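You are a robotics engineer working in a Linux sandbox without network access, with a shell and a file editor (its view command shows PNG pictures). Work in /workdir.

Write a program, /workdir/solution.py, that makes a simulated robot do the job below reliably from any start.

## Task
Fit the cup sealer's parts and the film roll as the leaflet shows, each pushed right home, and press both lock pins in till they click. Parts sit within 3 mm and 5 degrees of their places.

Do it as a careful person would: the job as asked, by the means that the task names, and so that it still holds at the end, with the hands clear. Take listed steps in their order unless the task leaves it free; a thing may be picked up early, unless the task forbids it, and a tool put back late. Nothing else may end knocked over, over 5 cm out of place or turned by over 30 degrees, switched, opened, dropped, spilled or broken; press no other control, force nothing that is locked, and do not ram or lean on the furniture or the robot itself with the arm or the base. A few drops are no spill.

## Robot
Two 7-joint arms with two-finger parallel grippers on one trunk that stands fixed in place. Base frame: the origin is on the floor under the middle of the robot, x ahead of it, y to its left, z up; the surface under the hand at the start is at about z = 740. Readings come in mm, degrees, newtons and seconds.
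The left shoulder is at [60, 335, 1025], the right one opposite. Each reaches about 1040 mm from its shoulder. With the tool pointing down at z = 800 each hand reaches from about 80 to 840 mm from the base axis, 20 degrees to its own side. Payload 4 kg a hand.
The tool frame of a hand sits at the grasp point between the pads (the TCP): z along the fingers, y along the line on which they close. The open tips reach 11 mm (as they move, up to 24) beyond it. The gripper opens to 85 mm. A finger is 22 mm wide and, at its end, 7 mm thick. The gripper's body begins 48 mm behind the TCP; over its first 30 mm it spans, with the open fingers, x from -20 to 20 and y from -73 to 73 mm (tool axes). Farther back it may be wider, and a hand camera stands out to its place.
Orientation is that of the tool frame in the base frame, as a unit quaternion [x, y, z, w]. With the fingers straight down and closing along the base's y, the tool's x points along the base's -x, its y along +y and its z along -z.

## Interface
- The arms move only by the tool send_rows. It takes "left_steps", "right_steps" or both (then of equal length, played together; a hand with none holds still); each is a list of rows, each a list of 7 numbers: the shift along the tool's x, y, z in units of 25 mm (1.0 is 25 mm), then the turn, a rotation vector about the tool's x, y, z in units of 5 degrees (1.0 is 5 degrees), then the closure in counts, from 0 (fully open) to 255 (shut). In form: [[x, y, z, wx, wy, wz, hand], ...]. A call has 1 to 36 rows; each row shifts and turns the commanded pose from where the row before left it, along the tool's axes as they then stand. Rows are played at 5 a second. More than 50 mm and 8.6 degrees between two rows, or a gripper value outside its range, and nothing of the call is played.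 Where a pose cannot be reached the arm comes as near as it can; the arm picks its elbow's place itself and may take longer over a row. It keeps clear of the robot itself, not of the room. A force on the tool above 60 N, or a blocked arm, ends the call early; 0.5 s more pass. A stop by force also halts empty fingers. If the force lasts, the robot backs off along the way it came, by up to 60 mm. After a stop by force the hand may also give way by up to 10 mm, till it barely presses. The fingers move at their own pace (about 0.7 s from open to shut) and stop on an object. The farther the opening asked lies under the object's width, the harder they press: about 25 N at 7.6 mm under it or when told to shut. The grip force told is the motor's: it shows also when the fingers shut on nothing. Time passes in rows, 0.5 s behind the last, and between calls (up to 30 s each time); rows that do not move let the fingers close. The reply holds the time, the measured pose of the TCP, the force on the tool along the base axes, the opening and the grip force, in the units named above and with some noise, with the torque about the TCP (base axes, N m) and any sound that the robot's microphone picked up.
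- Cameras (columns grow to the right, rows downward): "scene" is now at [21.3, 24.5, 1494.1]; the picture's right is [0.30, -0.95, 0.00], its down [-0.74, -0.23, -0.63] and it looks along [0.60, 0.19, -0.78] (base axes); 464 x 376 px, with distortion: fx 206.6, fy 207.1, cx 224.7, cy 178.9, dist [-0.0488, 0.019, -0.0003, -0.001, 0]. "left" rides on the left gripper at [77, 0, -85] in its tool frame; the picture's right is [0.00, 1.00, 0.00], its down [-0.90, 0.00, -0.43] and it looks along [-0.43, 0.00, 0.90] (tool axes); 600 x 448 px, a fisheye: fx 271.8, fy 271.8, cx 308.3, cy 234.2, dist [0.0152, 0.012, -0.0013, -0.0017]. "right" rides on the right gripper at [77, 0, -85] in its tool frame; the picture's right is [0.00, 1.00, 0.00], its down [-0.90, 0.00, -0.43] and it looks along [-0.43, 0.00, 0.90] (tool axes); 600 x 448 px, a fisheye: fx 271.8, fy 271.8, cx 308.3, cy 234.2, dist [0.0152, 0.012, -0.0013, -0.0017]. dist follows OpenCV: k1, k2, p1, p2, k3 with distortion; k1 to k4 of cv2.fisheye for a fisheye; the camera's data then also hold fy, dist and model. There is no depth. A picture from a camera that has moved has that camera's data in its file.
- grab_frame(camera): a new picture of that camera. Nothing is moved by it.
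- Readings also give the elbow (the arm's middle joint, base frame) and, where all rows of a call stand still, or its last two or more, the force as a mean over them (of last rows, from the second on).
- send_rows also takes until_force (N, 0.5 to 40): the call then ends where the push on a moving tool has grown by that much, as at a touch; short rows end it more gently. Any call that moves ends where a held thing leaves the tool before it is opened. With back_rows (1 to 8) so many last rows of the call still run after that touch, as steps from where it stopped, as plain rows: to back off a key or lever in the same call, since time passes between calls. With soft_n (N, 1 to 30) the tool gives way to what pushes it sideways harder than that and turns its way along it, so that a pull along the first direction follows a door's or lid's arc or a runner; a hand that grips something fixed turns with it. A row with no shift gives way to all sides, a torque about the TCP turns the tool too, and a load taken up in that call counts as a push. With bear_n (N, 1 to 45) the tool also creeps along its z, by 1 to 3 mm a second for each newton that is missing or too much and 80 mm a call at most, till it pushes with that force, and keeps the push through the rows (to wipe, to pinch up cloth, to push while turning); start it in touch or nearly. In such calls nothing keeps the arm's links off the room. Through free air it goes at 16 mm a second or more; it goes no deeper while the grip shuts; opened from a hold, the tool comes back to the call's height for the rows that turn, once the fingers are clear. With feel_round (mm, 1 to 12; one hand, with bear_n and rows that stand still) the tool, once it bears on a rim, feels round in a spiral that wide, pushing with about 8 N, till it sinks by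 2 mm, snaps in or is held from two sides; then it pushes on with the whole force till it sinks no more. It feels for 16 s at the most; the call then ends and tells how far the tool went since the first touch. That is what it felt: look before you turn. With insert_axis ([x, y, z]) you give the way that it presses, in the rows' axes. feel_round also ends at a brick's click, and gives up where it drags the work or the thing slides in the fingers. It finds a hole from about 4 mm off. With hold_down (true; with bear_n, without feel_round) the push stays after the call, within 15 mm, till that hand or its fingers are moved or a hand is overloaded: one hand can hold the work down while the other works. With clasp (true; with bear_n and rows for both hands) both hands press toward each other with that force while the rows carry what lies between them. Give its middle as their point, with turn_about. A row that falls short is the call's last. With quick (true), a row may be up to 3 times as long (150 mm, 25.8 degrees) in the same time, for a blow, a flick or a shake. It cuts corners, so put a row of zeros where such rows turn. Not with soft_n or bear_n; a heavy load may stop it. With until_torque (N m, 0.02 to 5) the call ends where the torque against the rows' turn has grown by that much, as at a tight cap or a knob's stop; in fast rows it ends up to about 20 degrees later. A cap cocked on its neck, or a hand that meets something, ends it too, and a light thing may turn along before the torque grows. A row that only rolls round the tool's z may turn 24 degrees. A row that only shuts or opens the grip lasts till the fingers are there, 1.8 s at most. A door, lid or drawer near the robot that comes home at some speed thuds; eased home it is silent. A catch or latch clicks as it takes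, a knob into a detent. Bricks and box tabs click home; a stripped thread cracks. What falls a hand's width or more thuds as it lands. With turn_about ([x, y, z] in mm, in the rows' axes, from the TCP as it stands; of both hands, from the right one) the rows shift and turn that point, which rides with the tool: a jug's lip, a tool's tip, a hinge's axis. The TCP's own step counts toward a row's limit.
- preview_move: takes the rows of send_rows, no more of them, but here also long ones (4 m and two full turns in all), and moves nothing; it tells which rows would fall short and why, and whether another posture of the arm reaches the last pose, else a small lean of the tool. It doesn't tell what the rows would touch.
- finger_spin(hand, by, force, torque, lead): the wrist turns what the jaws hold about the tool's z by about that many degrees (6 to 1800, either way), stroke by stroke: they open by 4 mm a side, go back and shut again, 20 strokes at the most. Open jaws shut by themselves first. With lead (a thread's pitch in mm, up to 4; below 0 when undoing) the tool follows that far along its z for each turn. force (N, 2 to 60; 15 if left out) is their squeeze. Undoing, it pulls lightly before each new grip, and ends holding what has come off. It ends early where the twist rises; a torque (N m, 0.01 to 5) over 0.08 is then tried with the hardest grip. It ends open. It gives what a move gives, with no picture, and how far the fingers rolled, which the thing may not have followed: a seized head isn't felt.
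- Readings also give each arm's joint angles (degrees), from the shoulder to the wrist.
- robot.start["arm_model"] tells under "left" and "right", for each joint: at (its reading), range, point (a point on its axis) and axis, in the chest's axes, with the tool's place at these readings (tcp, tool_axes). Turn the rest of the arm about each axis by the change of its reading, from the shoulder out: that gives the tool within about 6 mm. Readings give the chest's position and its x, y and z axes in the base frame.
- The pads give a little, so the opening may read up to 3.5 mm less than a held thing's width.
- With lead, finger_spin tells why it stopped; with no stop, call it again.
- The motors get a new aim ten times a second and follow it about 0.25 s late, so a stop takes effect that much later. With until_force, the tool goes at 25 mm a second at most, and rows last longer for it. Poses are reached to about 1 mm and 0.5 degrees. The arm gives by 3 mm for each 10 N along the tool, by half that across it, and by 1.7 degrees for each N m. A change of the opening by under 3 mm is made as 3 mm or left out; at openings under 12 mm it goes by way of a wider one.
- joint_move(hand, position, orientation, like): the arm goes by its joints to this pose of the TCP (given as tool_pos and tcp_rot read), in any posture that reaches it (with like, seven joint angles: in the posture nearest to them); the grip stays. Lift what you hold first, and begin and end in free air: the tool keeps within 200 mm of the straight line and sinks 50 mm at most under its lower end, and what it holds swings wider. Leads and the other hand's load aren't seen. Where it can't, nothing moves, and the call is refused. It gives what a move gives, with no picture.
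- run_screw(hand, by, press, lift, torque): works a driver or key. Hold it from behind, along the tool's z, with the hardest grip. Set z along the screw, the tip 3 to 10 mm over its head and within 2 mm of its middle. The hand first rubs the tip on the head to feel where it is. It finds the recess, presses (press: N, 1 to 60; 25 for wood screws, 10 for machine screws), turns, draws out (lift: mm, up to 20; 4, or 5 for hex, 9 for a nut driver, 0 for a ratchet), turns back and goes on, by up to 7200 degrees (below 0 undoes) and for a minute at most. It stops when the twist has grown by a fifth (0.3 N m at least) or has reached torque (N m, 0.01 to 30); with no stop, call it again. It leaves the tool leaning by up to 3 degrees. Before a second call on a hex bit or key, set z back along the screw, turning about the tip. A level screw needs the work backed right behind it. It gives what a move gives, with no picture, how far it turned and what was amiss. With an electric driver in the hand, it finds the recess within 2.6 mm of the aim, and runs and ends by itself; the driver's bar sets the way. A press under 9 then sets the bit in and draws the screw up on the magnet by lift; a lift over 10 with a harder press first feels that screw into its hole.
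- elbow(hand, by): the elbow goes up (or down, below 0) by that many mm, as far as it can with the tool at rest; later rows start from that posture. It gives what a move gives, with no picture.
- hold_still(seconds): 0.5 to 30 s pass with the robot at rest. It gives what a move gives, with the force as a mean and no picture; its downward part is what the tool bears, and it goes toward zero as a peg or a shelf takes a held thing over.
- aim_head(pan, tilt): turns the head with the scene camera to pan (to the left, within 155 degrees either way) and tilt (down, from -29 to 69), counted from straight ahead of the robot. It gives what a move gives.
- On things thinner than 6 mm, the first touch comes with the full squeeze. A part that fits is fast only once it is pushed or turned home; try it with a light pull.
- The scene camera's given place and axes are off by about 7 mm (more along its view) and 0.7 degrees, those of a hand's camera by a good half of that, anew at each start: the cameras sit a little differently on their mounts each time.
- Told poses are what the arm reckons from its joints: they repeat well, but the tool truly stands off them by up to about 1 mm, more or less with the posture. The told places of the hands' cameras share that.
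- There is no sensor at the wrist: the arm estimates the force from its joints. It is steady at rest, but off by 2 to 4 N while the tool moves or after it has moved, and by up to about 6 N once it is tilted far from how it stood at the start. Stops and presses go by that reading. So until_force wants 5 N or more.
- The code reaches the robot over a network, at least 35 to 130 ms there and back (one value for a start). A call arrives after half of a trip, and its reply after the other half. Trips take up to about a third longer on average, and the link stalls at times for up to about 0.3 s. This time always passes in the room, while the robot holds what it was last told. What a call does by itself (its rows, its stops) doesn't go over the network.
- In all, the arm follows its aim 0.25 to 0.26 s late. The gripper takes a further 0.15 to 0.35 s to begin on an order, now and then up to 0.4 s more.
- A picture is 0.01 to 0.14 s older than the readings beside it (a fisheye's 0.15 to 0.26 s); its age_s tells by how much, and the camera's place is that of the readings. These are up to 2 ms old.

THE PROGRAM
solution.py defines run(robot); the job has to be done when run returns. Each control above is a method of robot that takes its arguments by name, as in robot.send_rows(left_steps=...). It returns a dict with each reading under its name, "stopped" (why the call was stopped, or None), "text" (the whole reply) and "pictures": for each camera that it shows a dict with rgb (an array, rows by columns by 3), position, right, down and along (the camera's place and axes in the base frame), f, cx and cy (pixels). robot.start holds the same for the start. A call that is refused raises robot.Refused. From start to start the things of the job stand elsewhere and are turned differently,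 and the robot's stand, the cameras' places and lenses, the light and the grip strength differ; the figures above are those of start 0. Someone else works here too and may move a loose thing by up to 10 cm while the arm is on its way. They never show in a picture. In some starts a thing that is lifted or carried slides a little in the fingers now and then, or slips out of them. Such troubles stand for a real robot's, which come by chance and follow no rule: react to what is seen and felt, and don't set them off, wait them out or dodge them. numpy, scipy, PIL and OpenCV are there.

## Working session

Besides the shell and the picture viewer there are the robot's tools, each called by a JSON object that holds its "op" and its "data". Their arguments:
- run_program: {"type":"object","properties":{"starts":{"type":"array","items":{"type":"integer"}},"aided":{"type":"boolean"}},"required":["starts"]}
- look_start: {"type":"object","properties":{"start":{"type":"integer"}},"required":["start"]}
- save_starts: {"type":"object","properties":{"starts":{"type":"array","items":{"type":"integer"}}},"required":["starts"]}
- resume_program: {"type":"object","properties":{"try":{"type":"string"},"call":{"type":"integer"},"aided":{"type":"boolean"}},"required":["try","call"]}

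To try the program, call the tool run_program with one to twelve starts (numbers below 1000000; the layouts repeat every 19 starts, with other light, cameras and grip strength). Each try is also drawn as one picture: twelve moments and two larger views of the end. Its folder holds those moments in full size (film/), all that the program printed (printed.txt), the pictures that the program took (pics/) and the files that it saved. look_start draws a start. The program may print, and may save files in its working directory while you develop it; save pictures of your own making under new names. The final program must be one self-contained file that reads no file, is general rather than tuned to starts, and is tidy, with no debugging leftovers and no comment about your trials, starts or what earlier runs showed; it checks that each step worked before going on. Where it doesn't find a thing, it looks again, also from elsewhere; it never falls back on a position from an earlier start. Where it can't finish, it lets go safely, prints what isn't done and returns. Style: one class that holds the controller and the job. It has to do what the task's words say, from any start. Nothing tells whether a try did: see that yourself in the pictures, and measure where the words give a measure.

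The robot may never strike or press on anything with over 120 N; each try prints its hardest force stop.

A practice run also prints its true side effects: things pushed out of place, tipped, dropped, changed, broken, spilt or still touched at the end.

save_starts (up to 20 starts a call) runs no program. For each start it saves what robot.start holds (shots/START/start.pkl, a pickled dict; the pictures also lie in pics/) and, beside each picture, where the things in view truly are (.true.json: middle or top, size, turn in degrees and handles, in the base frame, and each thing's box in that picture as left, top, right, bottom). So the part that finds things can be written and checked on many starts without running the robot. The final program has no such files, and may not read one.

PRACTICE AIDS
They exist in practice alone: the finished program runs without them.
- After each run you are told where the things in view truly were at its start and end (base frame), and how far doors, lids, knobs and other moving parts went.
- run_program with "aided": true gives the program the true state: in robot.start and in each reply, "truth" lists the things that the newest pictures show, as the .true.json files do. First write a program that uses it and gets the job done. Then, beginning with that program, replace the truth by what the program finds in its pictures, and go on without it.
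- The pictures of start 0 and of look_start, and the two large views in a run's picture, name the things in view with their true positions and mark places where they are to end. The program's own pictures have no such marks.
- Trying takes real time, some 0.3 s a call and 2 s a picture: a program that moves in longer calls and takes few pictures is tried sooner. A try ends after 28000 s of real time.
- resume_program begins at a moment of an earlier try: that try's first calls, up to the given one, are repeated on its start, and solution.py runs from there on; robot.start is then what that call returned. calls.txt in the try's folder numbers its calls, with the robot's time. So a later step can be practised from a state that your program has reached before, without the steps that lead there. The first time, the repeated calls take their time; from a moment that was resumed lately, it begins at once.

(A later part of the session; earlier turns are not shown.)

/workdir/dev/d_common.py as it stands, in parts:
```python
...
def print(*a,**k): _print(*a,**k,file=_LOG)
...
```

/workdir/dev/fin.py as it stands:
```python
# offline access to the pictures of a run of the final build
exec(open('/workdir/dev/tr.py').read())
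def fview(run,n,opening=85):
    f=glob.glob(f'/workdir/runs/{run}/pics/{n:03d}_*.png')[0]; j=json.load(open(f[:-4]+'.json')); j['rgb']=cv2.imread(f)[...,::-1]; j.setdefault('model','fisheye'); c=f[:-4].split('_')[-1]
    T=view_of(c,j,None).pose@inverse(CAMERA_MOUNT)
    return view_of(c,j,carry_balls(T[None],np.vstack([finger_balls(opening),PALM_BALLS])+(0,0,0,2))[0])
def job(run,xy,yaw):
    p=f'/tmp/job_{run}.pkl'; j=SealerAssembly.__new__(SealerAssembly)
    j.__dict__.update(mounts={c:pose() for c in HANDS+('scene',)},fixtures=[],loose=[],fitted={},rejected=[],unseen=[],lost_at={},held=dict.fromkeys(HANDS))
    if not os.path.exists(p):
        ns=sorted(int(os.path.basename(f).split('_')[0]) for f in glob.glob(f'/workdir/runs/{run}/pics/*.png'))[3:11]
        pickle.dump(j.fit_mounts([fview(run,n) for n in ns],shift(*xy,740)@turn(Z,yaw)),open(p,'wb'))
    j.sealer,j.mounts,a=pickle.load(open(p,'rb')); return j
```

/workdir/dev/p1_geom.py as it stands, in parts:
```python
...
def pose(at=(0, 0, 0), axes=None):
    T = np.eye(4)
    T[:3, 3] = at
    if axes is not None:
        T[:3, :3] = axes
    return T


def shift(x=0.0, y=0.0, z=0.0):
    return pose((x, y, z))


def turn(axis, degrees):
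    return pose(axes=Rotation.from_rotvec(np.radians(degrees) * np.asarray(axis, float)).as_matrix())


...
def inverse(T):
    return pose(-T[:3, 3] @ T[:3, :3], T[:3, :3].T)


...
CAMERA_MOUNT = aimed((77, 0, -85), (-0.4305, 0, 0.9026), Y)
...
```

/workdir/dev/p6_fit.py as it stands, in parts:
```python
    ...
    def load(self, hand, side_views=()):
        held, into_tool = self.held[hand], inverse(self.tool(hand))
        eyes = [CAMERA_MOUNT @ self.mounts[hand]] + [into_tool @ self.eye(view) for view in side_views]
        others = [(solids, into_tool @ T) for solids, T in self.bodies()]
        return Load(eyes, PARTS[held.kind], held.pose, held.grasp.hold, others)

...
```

{"op": "run_program", "data": {"starts": [256,226,227,228,229,230,231,232]}}

```text
start 256: the program ran to its end; ended at 1124 s after 710 calls; force stops 0; side effects: none; picture: runs/023_start256/film.png
truly, at the start (base frame, mm): cup sealer middle [547.0, 100.0, 938.0], turned -10.0 degrees; drip pan middle [348.0, -143.0, 755.0], turned -90.0 degrees; cup ring middle [411.0, -263.0, 757.0], turned -90.0 degrees; guide roller middle [516.0, -120.0, 813.0], turned -90.0 degrees; guide roller middle [516.0, -185.0, 813.0], turned -90.0 degrees; inner reel disc middle [496.0, 480.0, 783.0], turned -94.0 degrees; sealing film roll middle [403.0, 366.0, 811.0], turned -94.0 degrees; outer reel disc middle [327.0, 492.0, 767.0], turned -94.0 degrees; take-up spool middle [521.0, -275.0, 822.0], turned -90.0 degrees; lock pin middle [278.0, 406.0, 768.0], turned 31.0 degrees; lock pin middle [307.0, 142.0, 762.0], turned -172.0 degrees; right sealer tray middle [416.0, -205.0, 758.0], turned -90.0 degrees
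truly, at the end (base frame, mm): cup sealer middle [546.0, 101.0, 938.0], turned -10.0 degrees; drip pan middle [530.0, 14.0, 765.0], turned -10.0 degrees; cup ring middle [533.0, 30.0, 879.0], turned -20.0 degrees; guide roller middle [637.0, 143.0, 895.0], turned -10.0 degrees; inner reel disc middle [444.0, 203.0, 979.0], turned -10.0 degrees; sealing film roll middle [438.0, 170.0, 978.0], turned -10.0 degrees; outer reel disc middle [428.0, 111.0, 979.0], turned -10.0 degrees; take-up spool middle [670.0, 122.0, 979.0], turned -10.0 degrees; lock pin middle [423.0, 83.0, 989.0], turned -89.0 degrees; lock pin middle [655.0, 41.0, 989.0], turned 39.0 degrees
All parts are fitted.

start 226: the program ran to its end; ended at 1199 s after 744 calls; force stops 0; side effects: none; picture: runs/023_start226/film.png
truly, at the start (base frame, mm): cup sealer middle [663.0, 0.0, 938.0], turned -172.0 degrees; drip pan middle [398.0, -243.0, 755.0], turned -90.0 degrees; cup ring middle [461.0, -363.0, 757.0], turned -90.0 degrees; guide roller middle [566.0, -220.0, 813.0], turned -90.0 degrees; guide roller middle [566.0, -285.0, 813.0], turned -90.0 degrees; inner reel disc middle [533.0, 386.0, 783.0], turned -92.0 degrees; sealing film roll middle [444.0, 269.0, 811.0], turned -92.0 degrees; outer reel disc middle [363.0, 392.0, 767.0], turned -92.0 degrees; take-up spool middle [571.0, -375.0, 822.0], turned -90.0 degrees; lock pin middle [360.0, 232.0, 768.0], turned 150.0 degrees; lock pin middle [332.0, 154.0, 762.0], turned -43.0 degrees; right sealer tray middle [466.0, -305.0, 758.0], turned -90.0 degrees
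truly, at the end (base frame, mm): cup sealer middle [634.0, 5.0, 938.0], turned -160.0 degrees; drip pan middle [604.0, 91.0, 765.0], turned -160.0 degrees; cup ring middle [609.0, 73.0, 879.0], turned -149.0 degrees; guide roller middle [577.0, -77.0, 895.0], turned -160.0 degrees; guide roller middle [731.0, -21.0, 895.0], turned 20.0 degrees; inner reel disc middle [773.0, -31.0, 979.0], turned 20.0 degrees; sealing film roll middle [762.0, -1.0, 978.0], turned 20.0 degrees; outer reel disc middle [741.0, 56.0, 979.0], turned 20.0 degrees; take-up spool middle [538.0, -76.0, 979.0], turned 20.0 degrees; lock pin middle [732.0, 83.0, 989.0], turned -159.0 degrees; lock pin middle [510.0, 2.0, 989.0], turned 30.0 degrees
All parts are fitted.

start 227: the program ran to its end; ended at 1082 s after 687 calls; force stops 0; side effects: none; picture: runs/023_start227/film.png
truly, at the start (base frame, mm): cup sealer middle [563.0, 51.0, 938.0], turned -89.0 degrees; drip pan middle [448.0, -193.0, 755.0], turned -90.0 degrees; cup ring middle [417.0, -323.0, 757.0], turned 93.0 degrees; guide roller middle [616.0, -170.0, 813.0], turned -90.0 degrees; guide roller middle [616.0, -235.0, 813.0], turned -90.0 degrees; inner reel disc middle [595.0, 433.0, 783.0], turned -90.0 degrees; sealing film roll middle [509.0, 313.0, 811.0], turned -90.0 degrees; outer reel disc middle [425.0, 433.0, 767.0], turned -90.0 degrees; take-up spool middle [789.0, -348.0, 816.0], turned -160.0 degrees; lock pin middle [430.0, 311.0, 768.0], turned 166.0 degrees; lock pin middle [384.0, 90.0, 762.0], turned 60.0 degrees; right sealer tray middle [516.0, -255.0, 758.0], turned -90.0 degrees
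truly, at the end (base frame, mm): cup sealer middle [563.0, 51.0, 938.0], turned -89.0 degrees; drip pan middle [474.0, 49.0, 765.0], turned -89.0 degrees; cup ring middle [491.0, 48.0, 879.0], turned 132.0 degrees; guide roller middle [622.0, -30.0, 895.0], turned 91.0 degrees; guide roller middle [618.0, 134.0, 895.0], turned 91.0 degrees; inner reel disc middle [641.0, 171.0, 979.0], turned 91.0 degrees; sealing film roll middle [609.0, 170.0, 979.0], turned 91.0 degrees; outer reel disc middle [548.0, 169.0, 979.0], turned -89.0 degrees; take-up spool middle [608.0, -66.0, 979.0], turned 92.0 degrees; lock pin middle [526.0, -68.0, 989.0], turned 148.0 degrees; lock pin middle [520.0, 168.0, 989.0], turned 102.0 degrees
All parts are fitted.

start 228: the program ran to its end; ended at 1902 s after 879 calls; force stops 111, the hardest at 102 N; side effects: none; picture: runs/023_start228/film.png
truly, at the start (base frame, mm): cup sealer middle [523.0, 112.0, 938.0], turned 176.0 degrees; drip pan middle [348.0, -143.0, 755.0], turned -90.0 degrees; cup ring middle [411.0, -263.0, 757.0], turned -90.0 degrees; guide roller middle [516.0, -120.0, 813.0], turned -90.0 degrees; guide roller middle [516.0, -185.0, 813.0], turned -90.0 degrees; inner reel disc middle [501.0, 480.0, 783.0], turned -90.0 degrees; sealing film roll middle [416.0, 360.0, 811.0], turned -90.0 degrees; outer reel disc middle [327.0, 512.0, 767.0], turned -165.0 degrees; take-up spool middle [622.0, -218.0, 816.0], turned -135.0 degrees; lock pin middle [268.0, 407.0, 768.0], turned -75.0 degrees; lock pin middle [272.0, 257.0, 762.0], turned -148.0 degrees; right sealer tray middle [416.0, -205.0, 758.0], turned -90.0 degrees
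truly, at the end (base frame, mm): cup sealer middle [486.0, 123.0, 938.0], turned -168.0 degrees; drip pan middle [468.0, 214.0, 765.0], turned -169.0 degrees; cup ring middle [472.0, 193.0, 879.0], turned -39.0 degrees; guide roller middle [594.0, -70.0, 755.0], turned 149.0 degrees; guide roller middle [893.0, 216.0, 749.0], turned 130.0 degrees; inner reel disc middle [501.0, 480.0, 783.0], turned -90.0 degrees; sealing film roll middle [416.0, 360.0, 811.0], turned -90.0 degrees; outer reel disc middle [327.0, 512.0, 767.0], turned -165.0 degrees; take-up spool middle [622.0, -218.0, 816.0], turned -135.0 degrees; lock pin middle [268.0, 407.0, 768.0], turned -75.0 degrees; lock pin middle [272.0, 257.0, 762.0], turned -148.0 degrees
truly, parts that move: dish soap pump slides from 0 (shut) to 15 (open) mm: -0 at the start, -0 to -0 on the way, -0 at the end
drip pan: the sealer may have been shifted
left guide roller: the roller slipped out of the left hand
left guide roller: the roller slipped out of the left hand
left guide roller: no hand finds a way to pick it and fit it
left guide roller: the right hand finds no way to the roller
left guide roller: the right hand finds no way to the roller
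left guide roller: the right hand finds no way to the roller
left guide roller: the right hand finds no way to the roller
left guide roller: the right hand finds no way to the roller
left guide roller: the right hand finds no way to the roller
left guide roller: the right hand finds no way to the roller
left guide roller: the right hand finds no way to the roller
left guide roller: the right hand finds no way to the roller
left guide roller: the right hand finds no way to the roller
left guide roller: the right hand finds no way to the roller
left guide roller: the right hand finds no way to the roller
Not done: left guide roller, right guide roller, inner reel disc, film roll, outer reel disc, take-up spool, left lock pin, right lock pin

start 229: the program ran to its end; ended at 1159 s after 751 calls; force stops 0; side effects: none; picture: runs/023_start229/film.png
truly, at the start (base frame, mm): cup sealer middle [477.0, -2.0, 938.0], turned -94.0 degrees; drip pan middle [348.0, -243.0, 755.0], turned -90.0 degrees; cup ring middle [344.0, -379.0, 757.0], turned -79.0 degrees; guide roller middle [516.0, -220.0, 813.0], turned -90.0 degrees; guide roller middle [516.0, -285.0, 813.0], turned -90.0 degrees; inner reel disc middle [485.0, 384.0, 783.0], turned -89.0 degrees; sealing film roll middle [402.0, 263.0, 811.0], turned -89.0 degrees; outer reel disc middle [297.0, 408.0, 767.0], turned 118.0 degrees; take-up spool middle [641.0, -315.0, 816.0], turned 75.0 degrees; lock pin middle [328.0, 276.0, 768.0], turned 172.0 degrees; lock pin middle [260.0, 257.0, 754.0], turned 97.0 degrees; left sealer tray middle [401.0, 328.0, 751.0], turned -89.0 degrees
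truly, at the end (base frame, mm): cup sealer middle [478.0, -3.0, 938.0], turned -94.0 degrees; drip pan middle [389.0, 3.0, 765.0], turned -94.0 degrees; cup ring middle [405.0, 2.0, 879.0], turned 48.0 degrees; guide roller middle [540.0, 75.0, 895.0], turned 86.0 degrees; guide roller middle [530.0, -88.0, 895.0], turned 86.0 degrees; inner reel disc middle [567.0, 109.0, 979.0], turned 86.0 degrees; sealing film roll middle [534.0, 111.0, 978.0], turned 86.0 degrees; outer reel disc middle [474.0, 116.0, 979.0], turned -94.0 degrees; take-up spool middle [512.0, -123.0, 979.0], turned -94.0 degrees; lock pin middle [446.0, 118.0, 989.0], turned 144.0 degrees; lock pin middle [430.0, -118.0, 989.0], turned 35.0 degrees
outer reel disc: the outer disc slipped out of the left hand
All parts are fitted.

start 230: the program ran to its end; ended at 1122 s after 704 calls; force stops 0; side effects: none; picture: runs/023_start230/film.png
truly, at the start (base frame, mm): cup sealer middle [582.0, 89.0, 938.0], turned -90.0 degrees; drip pan middle [448.0, -143.0, 755.0], turned -90.0 degrees; cup ring middle [511.0, -263.0, 757.0], turned -90.0 degrees; guide roller middle [616.0, -120.0, 813.0], turned -90.0 degrees; guide roller middle [616.0, -185.0, 813.0], turned -90.0 degrees; inner reel disc middle [601.0, 480.0, 783.0], turned -90.0 degrees; sealing film roll middle [516.0, 360.0, 811.0], turned -90.0 degrees; outer reel disc middle [431.0, 480.0, 767.0], turned -90.0 degrees; take-up spool middle [621.0, -275.0, 822.0], turned -90.0 degrees; lock pin middle [350.0, 391.0, 762.0], turned 16.0 degrees; lock pin middle [397.0, 372.0, 768.0], turned 14.0 degrees; right sealer tray middle [516.0, -205.0, 758.0], turned -90.0 degrees
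truly, at the end (base frame, mm): cup sealer middle [582.0, 89.0, 938.0], turned -90.0 degrees; drip pan middle [493.0, 89.0, 765.0], turned -90.0 degrees; cup ring middle [509.0, 88.0, 879.0], turned -56.0 degrees; guide roller middle [639.0, 7.0, 895.0], turned 90.0 degrees; guide roller middle [639.0, 171.0, 895.0], turned 90.0 degrees; inner reel disc middle [663.0, 207.0, 979.0], turned 90.0 degrees; sealing film roll middle [631.0, 206.0, 978.0], turned 90.0 degrees; outer reel disc middle [570.0, 207.0, 979.0], turned -90.0 degrees; take-up spool middle [624.0, -29.0, 979.0], turned 90.0 degrees; lock pin middle [542.0, 207.0, 989.0], turned -124.0 degrees; lock pin middle [542.0, -29.0, 989.0], turned -83.0 degrees
inner reel disc: the inner disc is no longer where it was seen
All parts are fitted.

start 231: the program ran to its end; ended at 1027 s after 682 calls; force stops 0; side effects: none; picture: runs/023_start231/film.png
truly, at the start (base frame, mm): cup sealer middle [533.0, 66.0, 938.0], turned -89.0 degrees; drip pan middle [398.0, -193.0, 755.0], turned -90.0 degrees; cup ring middle [461.0, -313.0, 757.0], turned -90.0 degrees; guide roller middle [566.0, -170.0, 813.0], turned -90.0 degrees; guide roller middle [566.0, -235.0, 813.0], turned -90.0 degrees; inner reel disc middle [551.0, 430.0, 783.0], turned -90.0 degrees; sealing film roll middle [466.0, 310.0, 811.0], turned -90.0 degrees; outer reel disc middle [403.0, 459.0, 767.0], turned 169.0 degrees; take-up spool middle [571.0, -325.0, 822.0], turned -90.0 degrees; lock pin middle [277.0, 327.0, 762.0], turned 137.0 degrees; lock pin middle [358.0, 155.0, 762.0], turned -111.0 degrees; right sealer tray middle [466.0, -255.0, 758.0], turned -90.0 degrees
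truly, at the end (base frame, mm): cup sealer middle [533.0, 66.0, 938.0], turned -89.0 degrees; drip pan middle [444.0, 64.0, 765.0], turned -89.0 degrees; cup ring middle [461.0, 64.0, 879.0], turned -50.0 degrees; guide roller middle [589.0, 149.0, 895.0], turned 91.0 degrees; guide roller middle [593.0, -14.0, 895.0], turned 91.0 degrees; inner reel disc middle [612.0, 186.0, 979.0], turned 91.0 degrees; sealing film roll middle [579.0, 185.0, 978.0], turned 91.0 degrees; outer reel disc middle [519.0, 184.0, 979.0], turned 91.0 degrees; take-up spool middle [578.0, -51.0, 979.0], turned 91.0 degrees; lock pin middle [496.0, -53.0, 989.0], turned -5.0 degrees; lock pin middle [491.0, 183.0, 989.0], turned -148.0 degrees
All parts are fitted.

start 232: the program ran to its end; ended at 1230 s after 771 calls; force stops 0; side effects: none; picture: runs/023_start232/film.png
truly, at the start (base frame, mm): cup sealer middle [536.0, 62.0, 938.0], turned -90.0 degrees; drip pan middle [398.0, -193.0, 755.0], turned -90.0 degrees; cup ring middle [461.0, -313.0, 757.0], turned -90.0 degrees; guide roller middle [566.0, -170.0, 813.0], turned -90.0 degrees; guide roller middle [566.0, -235.0, 813.0], turned -90.0 degrees; inner reel disc middle [551.0, 430.0, 783.0], turned -90.0 degrees; sealing film roll middle [466.0, 310.0, 811.0], turned -90.0 degrees; outer reel disc middle [399.0, 450.0, 767.0], turned -99.0 degrees; take-up spool middle [722.0, -350.0, 816.0], turned 28.0 degrees; lock pin middle [297.0, 331.0, 762.0], turned 142.0 degrees; lock pin middle [325.0, 184.0, 762.0], turned 174.0 degrees
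truly, at the end (base frame, mm): cup sealer middle [536.0, 62.0, 938.0], turned -90.0 degrees; drip pan middle [447.0, 62.0, 765.0], turned -90.0 degrees; cup ring middle [464.0, 62.0, 879.0], turned -39.0 degrees; guide roller middle [593.0, 144.0, 895.0], turned 90.0 degrees; guide roller middle [593.0, -19.0, 895.0], turned 90.0 degrees; inner reel disc middle [617.0, 181.0, 979.0], turned 90.0 degrees; sealing film roll middle [584.0, 181.0, 978.0], turned 90.0 degrees; outer reel disc middle [524.0, 180.0, 979.0], turned 90.0 degrees; take-up spool middle [579.0, -56.0, 979.0], turned -90.0 degrees; lock pin middle [496.0, -56.0, 989.0], turned -14.0 degrees; lock pin middle [496.0, 180.0, 989.0], turned 99.0 degrees
film roll: it is not right home
film roll: it is not right home
film roll: it is not right home
film roll: it is not right home
film roll: it is not right home
film roll: it is not right home
film roll: it is not right home
All parts are fitted.
```

```bash
cd /workdir/dev; export OMP_NUM_THREADS=1 OPENBLAS_NUM_THREADS=1; cat > /tmp/c.py <<'E'
exec(open('/workdir/dev/fin.py').read())
def show(run,S,lo,hi):
  L=[l.split() for l in open(f'/workdir/runs/{run}/calls.txt') if 'grab_frame' in l]
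  ns=sorted((int(os.path.basename(f).split('_')[0]),f[:-4].split('_')[-1]) for f in glob.glob(f'/workdir/runs/{run}/pics/*.png'))[3:]
  for (n,c),l in zip(ns,L):
    j=json.load(open(f'/workdir/runs/{run}/pics/{n:03d}_{c}.json')); T=pose(j['position'],np.column_stack([j[k] for k in('right','down','along')]))@inverse(CAMERA_MOUNT); T=inverse(S)@T
    if lo<n<hi: print(n,c,l[0],l[1],T[:3,3].round(),'z',T[:3,2].round(2).tolist(),'x',T[:3,0].round(2).tolist())
show('023_start228',pose(),300,760); print()
show('023_start232',shift(536,62,740)@turn(Z,-90),440,640)
E
python /tmp/c.py; tail -n +400 ../runs/023_start228/calls.txt | head -130 | awk '{printf "%s %s %s;", $1,$2,substr($4,1,4)}'; cd ../runs; grep -A12 -h "DONE drip pan" 016_start38/log.txt 016_start55/log.txt | cut -c1-200 | head -40
```

```text
303 left 265 556.9 [ 393. -217.  887.] z [0.0, -0.0, -1.0] x [-0.94, -0.34, 0.0]
309 left 271 563.2 [ 394. -219.  831.] z [-0.0, -0.0, -1.0] x [-0.94, -0.34, 0.0]
315 left 277 568.9 [ 393. -219.  800.] z [-0.0, 0.0, -1.0] x [-0.94, -0.34, 0.0]
322 left 284 575.4 [ 394. -220.  785.] z [0.0, 0.01, -1.0] x [-0.94, -0.34, -0.01]
327 left 288 580.8 [ 394. -219.  887.] z [0.0, 0.01, -1.0] x [-0.94, -0.34, -0.01]
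332 left 293 590.7 [418. 242. 952.] z [-0.0, 0.0, -1.0] x [-0.32, -0.95, -0.0]
338 left 299 596.8 [426. 208. 942.] z [0.0, 0.01, -1.0] x [-0.32, -0.95, -0.01]
344 left 305 602.2 [425. 208. 925.] z [-0.0, -0.0, -1.0] x [-0.31, -0.95, 0.0]
360 left 320 627.3 [ 511. -120.  984.] z [0.32, 0.12, -0.94] x [-0.89, -0.32, -0.34]
366 left 326 634.2 [ 511. -123.  931.] z [0.32, 0.12, -0.94] x [-0.88, -0.32, -0.34]
372 left 332 639.6 [ 511. -122.  900.] z [0.32, 0.12, -0.94] x [-0.88, -0.32, -0.34]
380 left 339 645.8 [ 511. -123.  885.] z [0.32, 0.12, -0.94] x [-0.88, -0.32, -0.34]
384 left 343 650.8 [ 510. -123.  984.] z [0.32, 0.12, -0.94] x [-0.88, -0.32, -0.34]
392 right 351 665.2 [ 435. -100.  993.] z [0.28, 0.1, -0.95] x [-0.53, 0.84, -0.07]
395 right 354 668.0 [ 424. -134.  984.] z [0.33, 0.23, -0.91] x [-0.08, 0.97, 0.22]
399 right 358 674.6 [ 458. -167.  984.] z [0.24, 0.34, -0.91] x [0.97, -0.08, 0.22]
409 left 367 706.4 [ 508. -180.  984.] z [0.38, -0.32, -0.87] x [-0.66, 0.56, -0.5]
415 left 373 713.3 [ 509. -181.  932.] z [0.38, -0.32, -0.87] x [-0.66, 0.56, -0.5]
421 left 379 718.8 [ 510. -182.  900.] z [0.38, -0.32, -0.87] x [-0.66, 0.56, -0.5]
428 left 386 725.0 [ 509. -181.  886.] z [0.38, -0.33, -0.87] x [-0.66, 0.55, -0.5]
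433 left 390 729.3 [ 509. -182.  983.] z [0.38, -0.33, -0.87] x [-0.67, 0.55, -0.5]
440 left 397 743.6 [720. 173. 997.] z [0.24, 0.03, -0.97] x [0.06, -1.0, -0.02]
447 left 404 758.5 [695. 133. 984.] z [0.33, 0.23, -0.92] x [-0.08, 0.97, 0.22]
450 left 407 762.1 [710. 222. 993.] z [0.28, -0.1, -0.95] x [0.13, 0.99, -0.06]
459 right 415 805.4 [580. -77. 893.] z [0.26, 0.67, -0.69] x [0.74, 0.33, 0.59]
468 left 424 824.3 [685. 156. 984.] z [0.39, 0.1, -0.91] x [0.69, -0.69, 0.22]
475 left 430 835.5 [695. 133. 984.] z [0.33, 0.24, -0.91] x [-0.07, 0.97, 0.22]
478 left 433 839.3 [710. 222. 992.] z [0.28, -0.1, -0.95] x [0.13, 0.99, -0.07]
483 left 438 865.4 [ 389.  349. 1215.] z [0.17, 0.0, -0.98] x [-0.98, 0.0, -0.17]
489 right 444 877.7 [ 390. -350. 1215.] z [0.17, 0.0, -0.99] x [-0.99, 0.0, -0.17]
501 left 454 928.8 [ 300.  159. 1215.] z [0.17, 0.0, -0.99] x [-0.99, 0.0, -0.17]
507 right 460 938.4 [ 300. -160. 1215.] z [0.17, -0.0, -0.99] x [-0.99, 0.0, -0.17]
525 right 477 996.3 [ 271. -591.  912.] z [-0.17, -0.39, -0.9] x [-0.64, 0.74, -0.2]
554 right 505 1056.3 [ 166. -588.  911.] z [0.2, 0.53, -0.83] x [0.64, -0.71, -0.3]
594 right 543 1145.5 [ 314. -518.  842.] z [-0.19, -0.5, -0.85] x [-0.98, 0.17, 0.12]
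628 right 576 1214.0 [ 188. -598.  910.] z [0.28, 0.36, -0.89] x [0.62, -0.78, -0.12]
658 right 605 1279.7 [ 276. -581.  911.] z [-0.17, -0.52, -0.84] x [-0.68, 0.68, -0.28]
710 right 656 1394.5 [ 315. -538.  861.] z [-0.17, -0.59, -0.79] x [-0.98, 0.12, 0.12]
725 right 670 1432.2 [ 313. -536.  849.] z [-0.17, -0.56, -0.81] x [-0.98, 0.12, 0.13]
746 right 691 1472.4 [ 264. -593.  913.] z [-0.09, 0.44, -0.89] x [-0.78, -0.59, -0.21]

443 left 401 670.7 [-284.  -46.  233.] z [0.37, 0.44, -0.82] x [0.53, 0.63, 0.57]
451 left 408 685.0 [ -93. -219.  207.] z [-0.5, 0.81, -0.29] x [-0.71, -0.58, -0.41]
457 left 414 690.9 [ -94. -190.  207.] z [-0.5, 0.81, -0.29] x [-0.7, -0.58, -0.41]
476 left 432 722.7 [-119. -107.  240.] z [-0.56, 0.82, -0.15] x [-0.79, -0.58, -0.21]
489 left 445 741.1 [-119. -106.  240.] z [-0.56, 0.81, -0.15] x [-0.79, -0.58, -0.21]
505 left 460 761.0 [-119. -107.  240.] z [-0.56, 0.81, -0.15] x [-0.79, -0.58, -0.21]
518 left 473 779.5 [-118. -106.  241.] z [-0.56, 0.81, -0.15] x [-0.78, -0.58, -0.22]
532 left 486 798.7 [-119. -107.  240.] z [-0.56, 0.82, -0.14] x [-0.79, -0.58, -0.22]
545 left 499 817.2 [-119. -107.  240.] z [-0.56, 0.82, -0.15] x [-0.79, -0.58, -0.21]
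555 left 508 832.2 [-119. -107.  240.] z [-0.56, 0.82, -0.15] x [-0.79, -0.58, -0.22]
569 left 522 853.0 [-119. -107.  240.] z [-0.56, 0.82, -0.15] x [-0.79, -0.58, -0.21]
584 left 536 879.1 [-396. -134.  165.] z [0.49, -0.09, -0.87] x [0.85, -0.15, 0.5]
587 left 539 883.5 [-395. -135.  110.] z [0.49, -0.09, -0.87] x [0.85, -0.15, 0.5]
593 left 545 889.5 [-395. -134.   80.] z [0.49, -0.09, -0.87] x [0.85, -0.15, 0.5]
600 left 552 896.5 [-396. -134.   65.] z [0.49, -0.09, -0.87] x [0.85, -0.15, 0.5]
604 left 556 901.0 [-395. -134.  164.] z [0.49, -0.09, -0.87] x [0.85, -0.15, 0.5]
609 left 561 910.5 [-111. -151.  244.] z [-0.44, 0.86, -0.25] x [-0.75, -0.5, -0.43]
615 left 567 916.3 [-112. -123.  244.] z [-0.43, 0.86, -0.25] x [-0.75, -0.5, -0.43]
631 left 582 939.9 [-117. -106.  242.] z [-0.44, 0.86, -0.25] x [-0.75, -0.51, -0.43]
400 751.9 join;401 754.6 join;402 757.4 join;403 758.4 hold;404 758.5 grab;405 761.0 join;406 762.0 hold;407 762.1 grab;408 792.9 join;409 794.5 join;410 797.2 join;411 799.3 join;412 801.5 join;413 804.3 join;414 805.3 hold;415 805.4 grab;416 809.2 join;417 811.3 join;418 813.8 join;419 815.5 join;420 818.1 join;421 820.7 join;422 823.2 join;423 824.2 hold;424 824.3 grab;425 827.0 join;426 829.4 join;427 831.9 join;428 834.3 join;429 835.4 hold;430 835.5 grab;431 838.2 join;432 839.2 hold;433 839.3 grab;434 859.1 join;435 861.7 join;436 864.3 join;437 865.4 hold;438 865.4 grab;439 868.2 join;440 871.5 join;441 874.0 join;442 876.6 join;443 877.6 hold;444 877.7 grab;445 879.7 join;446 881.7 join;447 914.3 join;448 917.0 join;449 919.7 join;450 922.4 join;451 925.0 join;452 927.6 join;453 928.7 hold;454 928.8 grab;455 931.1 join;456 933.2 join;457 935.4 join;458 937.3 join;459 938.4 hold;460 938.4 grab;461 940.5 join;462 942.6 join;463 974.2 send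;464 976.5 join;465 978.8 join;466 980.0 join;467 981.2 join;468 982.5 join;469 984.3 join;470 985.9 join;471 987.7 join;472 989.3 join;473 990.7 join;474 992.4 join;475 995.2 join;476 996.2 hold;477 996.3 grab;478 998.6 join;479 1000.9 join;480 1003.4 join;481 1005.5 join;482 1007.0 join;483 1009.2 join;484 1010.6 join;485 1011.7 join;486 1012.8 join;487 1014.6 join;488 1016.1 join;489 1017.3 join;490 1018.4 join;491 1020.6 join;492 1022.4 join;493 1023.6 join;494 1026.1 join;495 1027.8 join;496 1028.9 join;497 1041.3 send;498 1043.9 join;499 1046.3 join;500 1047.9 join;501 1049.5 join;502 1052.6 join;503 1055.2 join;504 1056.3 hold;505 1056.3 grab;506 1057.6 join;507 1059.9 join;508 1062.6 join;509 1064.9 join;510 1066.9 join;511 1068.4 join;512 1071.1 join;513 1072.6 join;514 1074.8 join;515 1076.8 join;516 1078.8 join;517 1080.6 join;518 1082.0 join;519 1084.5 join;520 1086.7 join;521 1088.9 join;522 1090.2 join;523 1093.4 join;524 1096.2 join;525 1099.1 join;526 1100.9 join;527 1103.5 join;528 1105.4 join;529 1107.7 join;[161 367s] DONE drip pan
[161 367s] SAVED 1 real 1028s robot 452s
[162 369s]   grip left 0.0 26.1
[169 385s]     send l 95.0mm {'until_f': 25} F [-11.4   1.3   0.6] at [ 89.8 -70.9 147.9] o 0.0  
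[200 445s]   SEALER AGAIN [ 488.95  125.78 -169.98] 0.69 0.69 0.17 0.20
[200 445s] PLAN cup ring left cost 66 tilt 0 w 6.4 cam dn n=11 2.0s
[205 471s]   track ring [ 0.1 -0.6  0. ] at [ 411.  -263.3  746.1] 0.47 0.68 0.69 [360] err [-0.   0.3 -0.1] -0
[211 477s]   track ring [0.  0.1 0.2] at [ 411.  -263.2  746.3] 0.47 0.68 0.67 [359 418] err [-0.   0.2 -0.3] -0
[217 483s]   track ring [-0.   0.1 -0.1] at [ 411.  -263.1  746.2] 0.54 0.66 0.66 [359 419 415] err [ 0.   0.1 -0.2] -0
[222 489s]   grip left 6.4 30.8
[228 494s]   held 0.59 true-est [0.6 0.1 0.5] -0
[228 494s]   route left 3 [40.  34.5] 3.2s
[233 506s]   held 0.64 true-est [ 0.2  0.4 -0.2] -0
```

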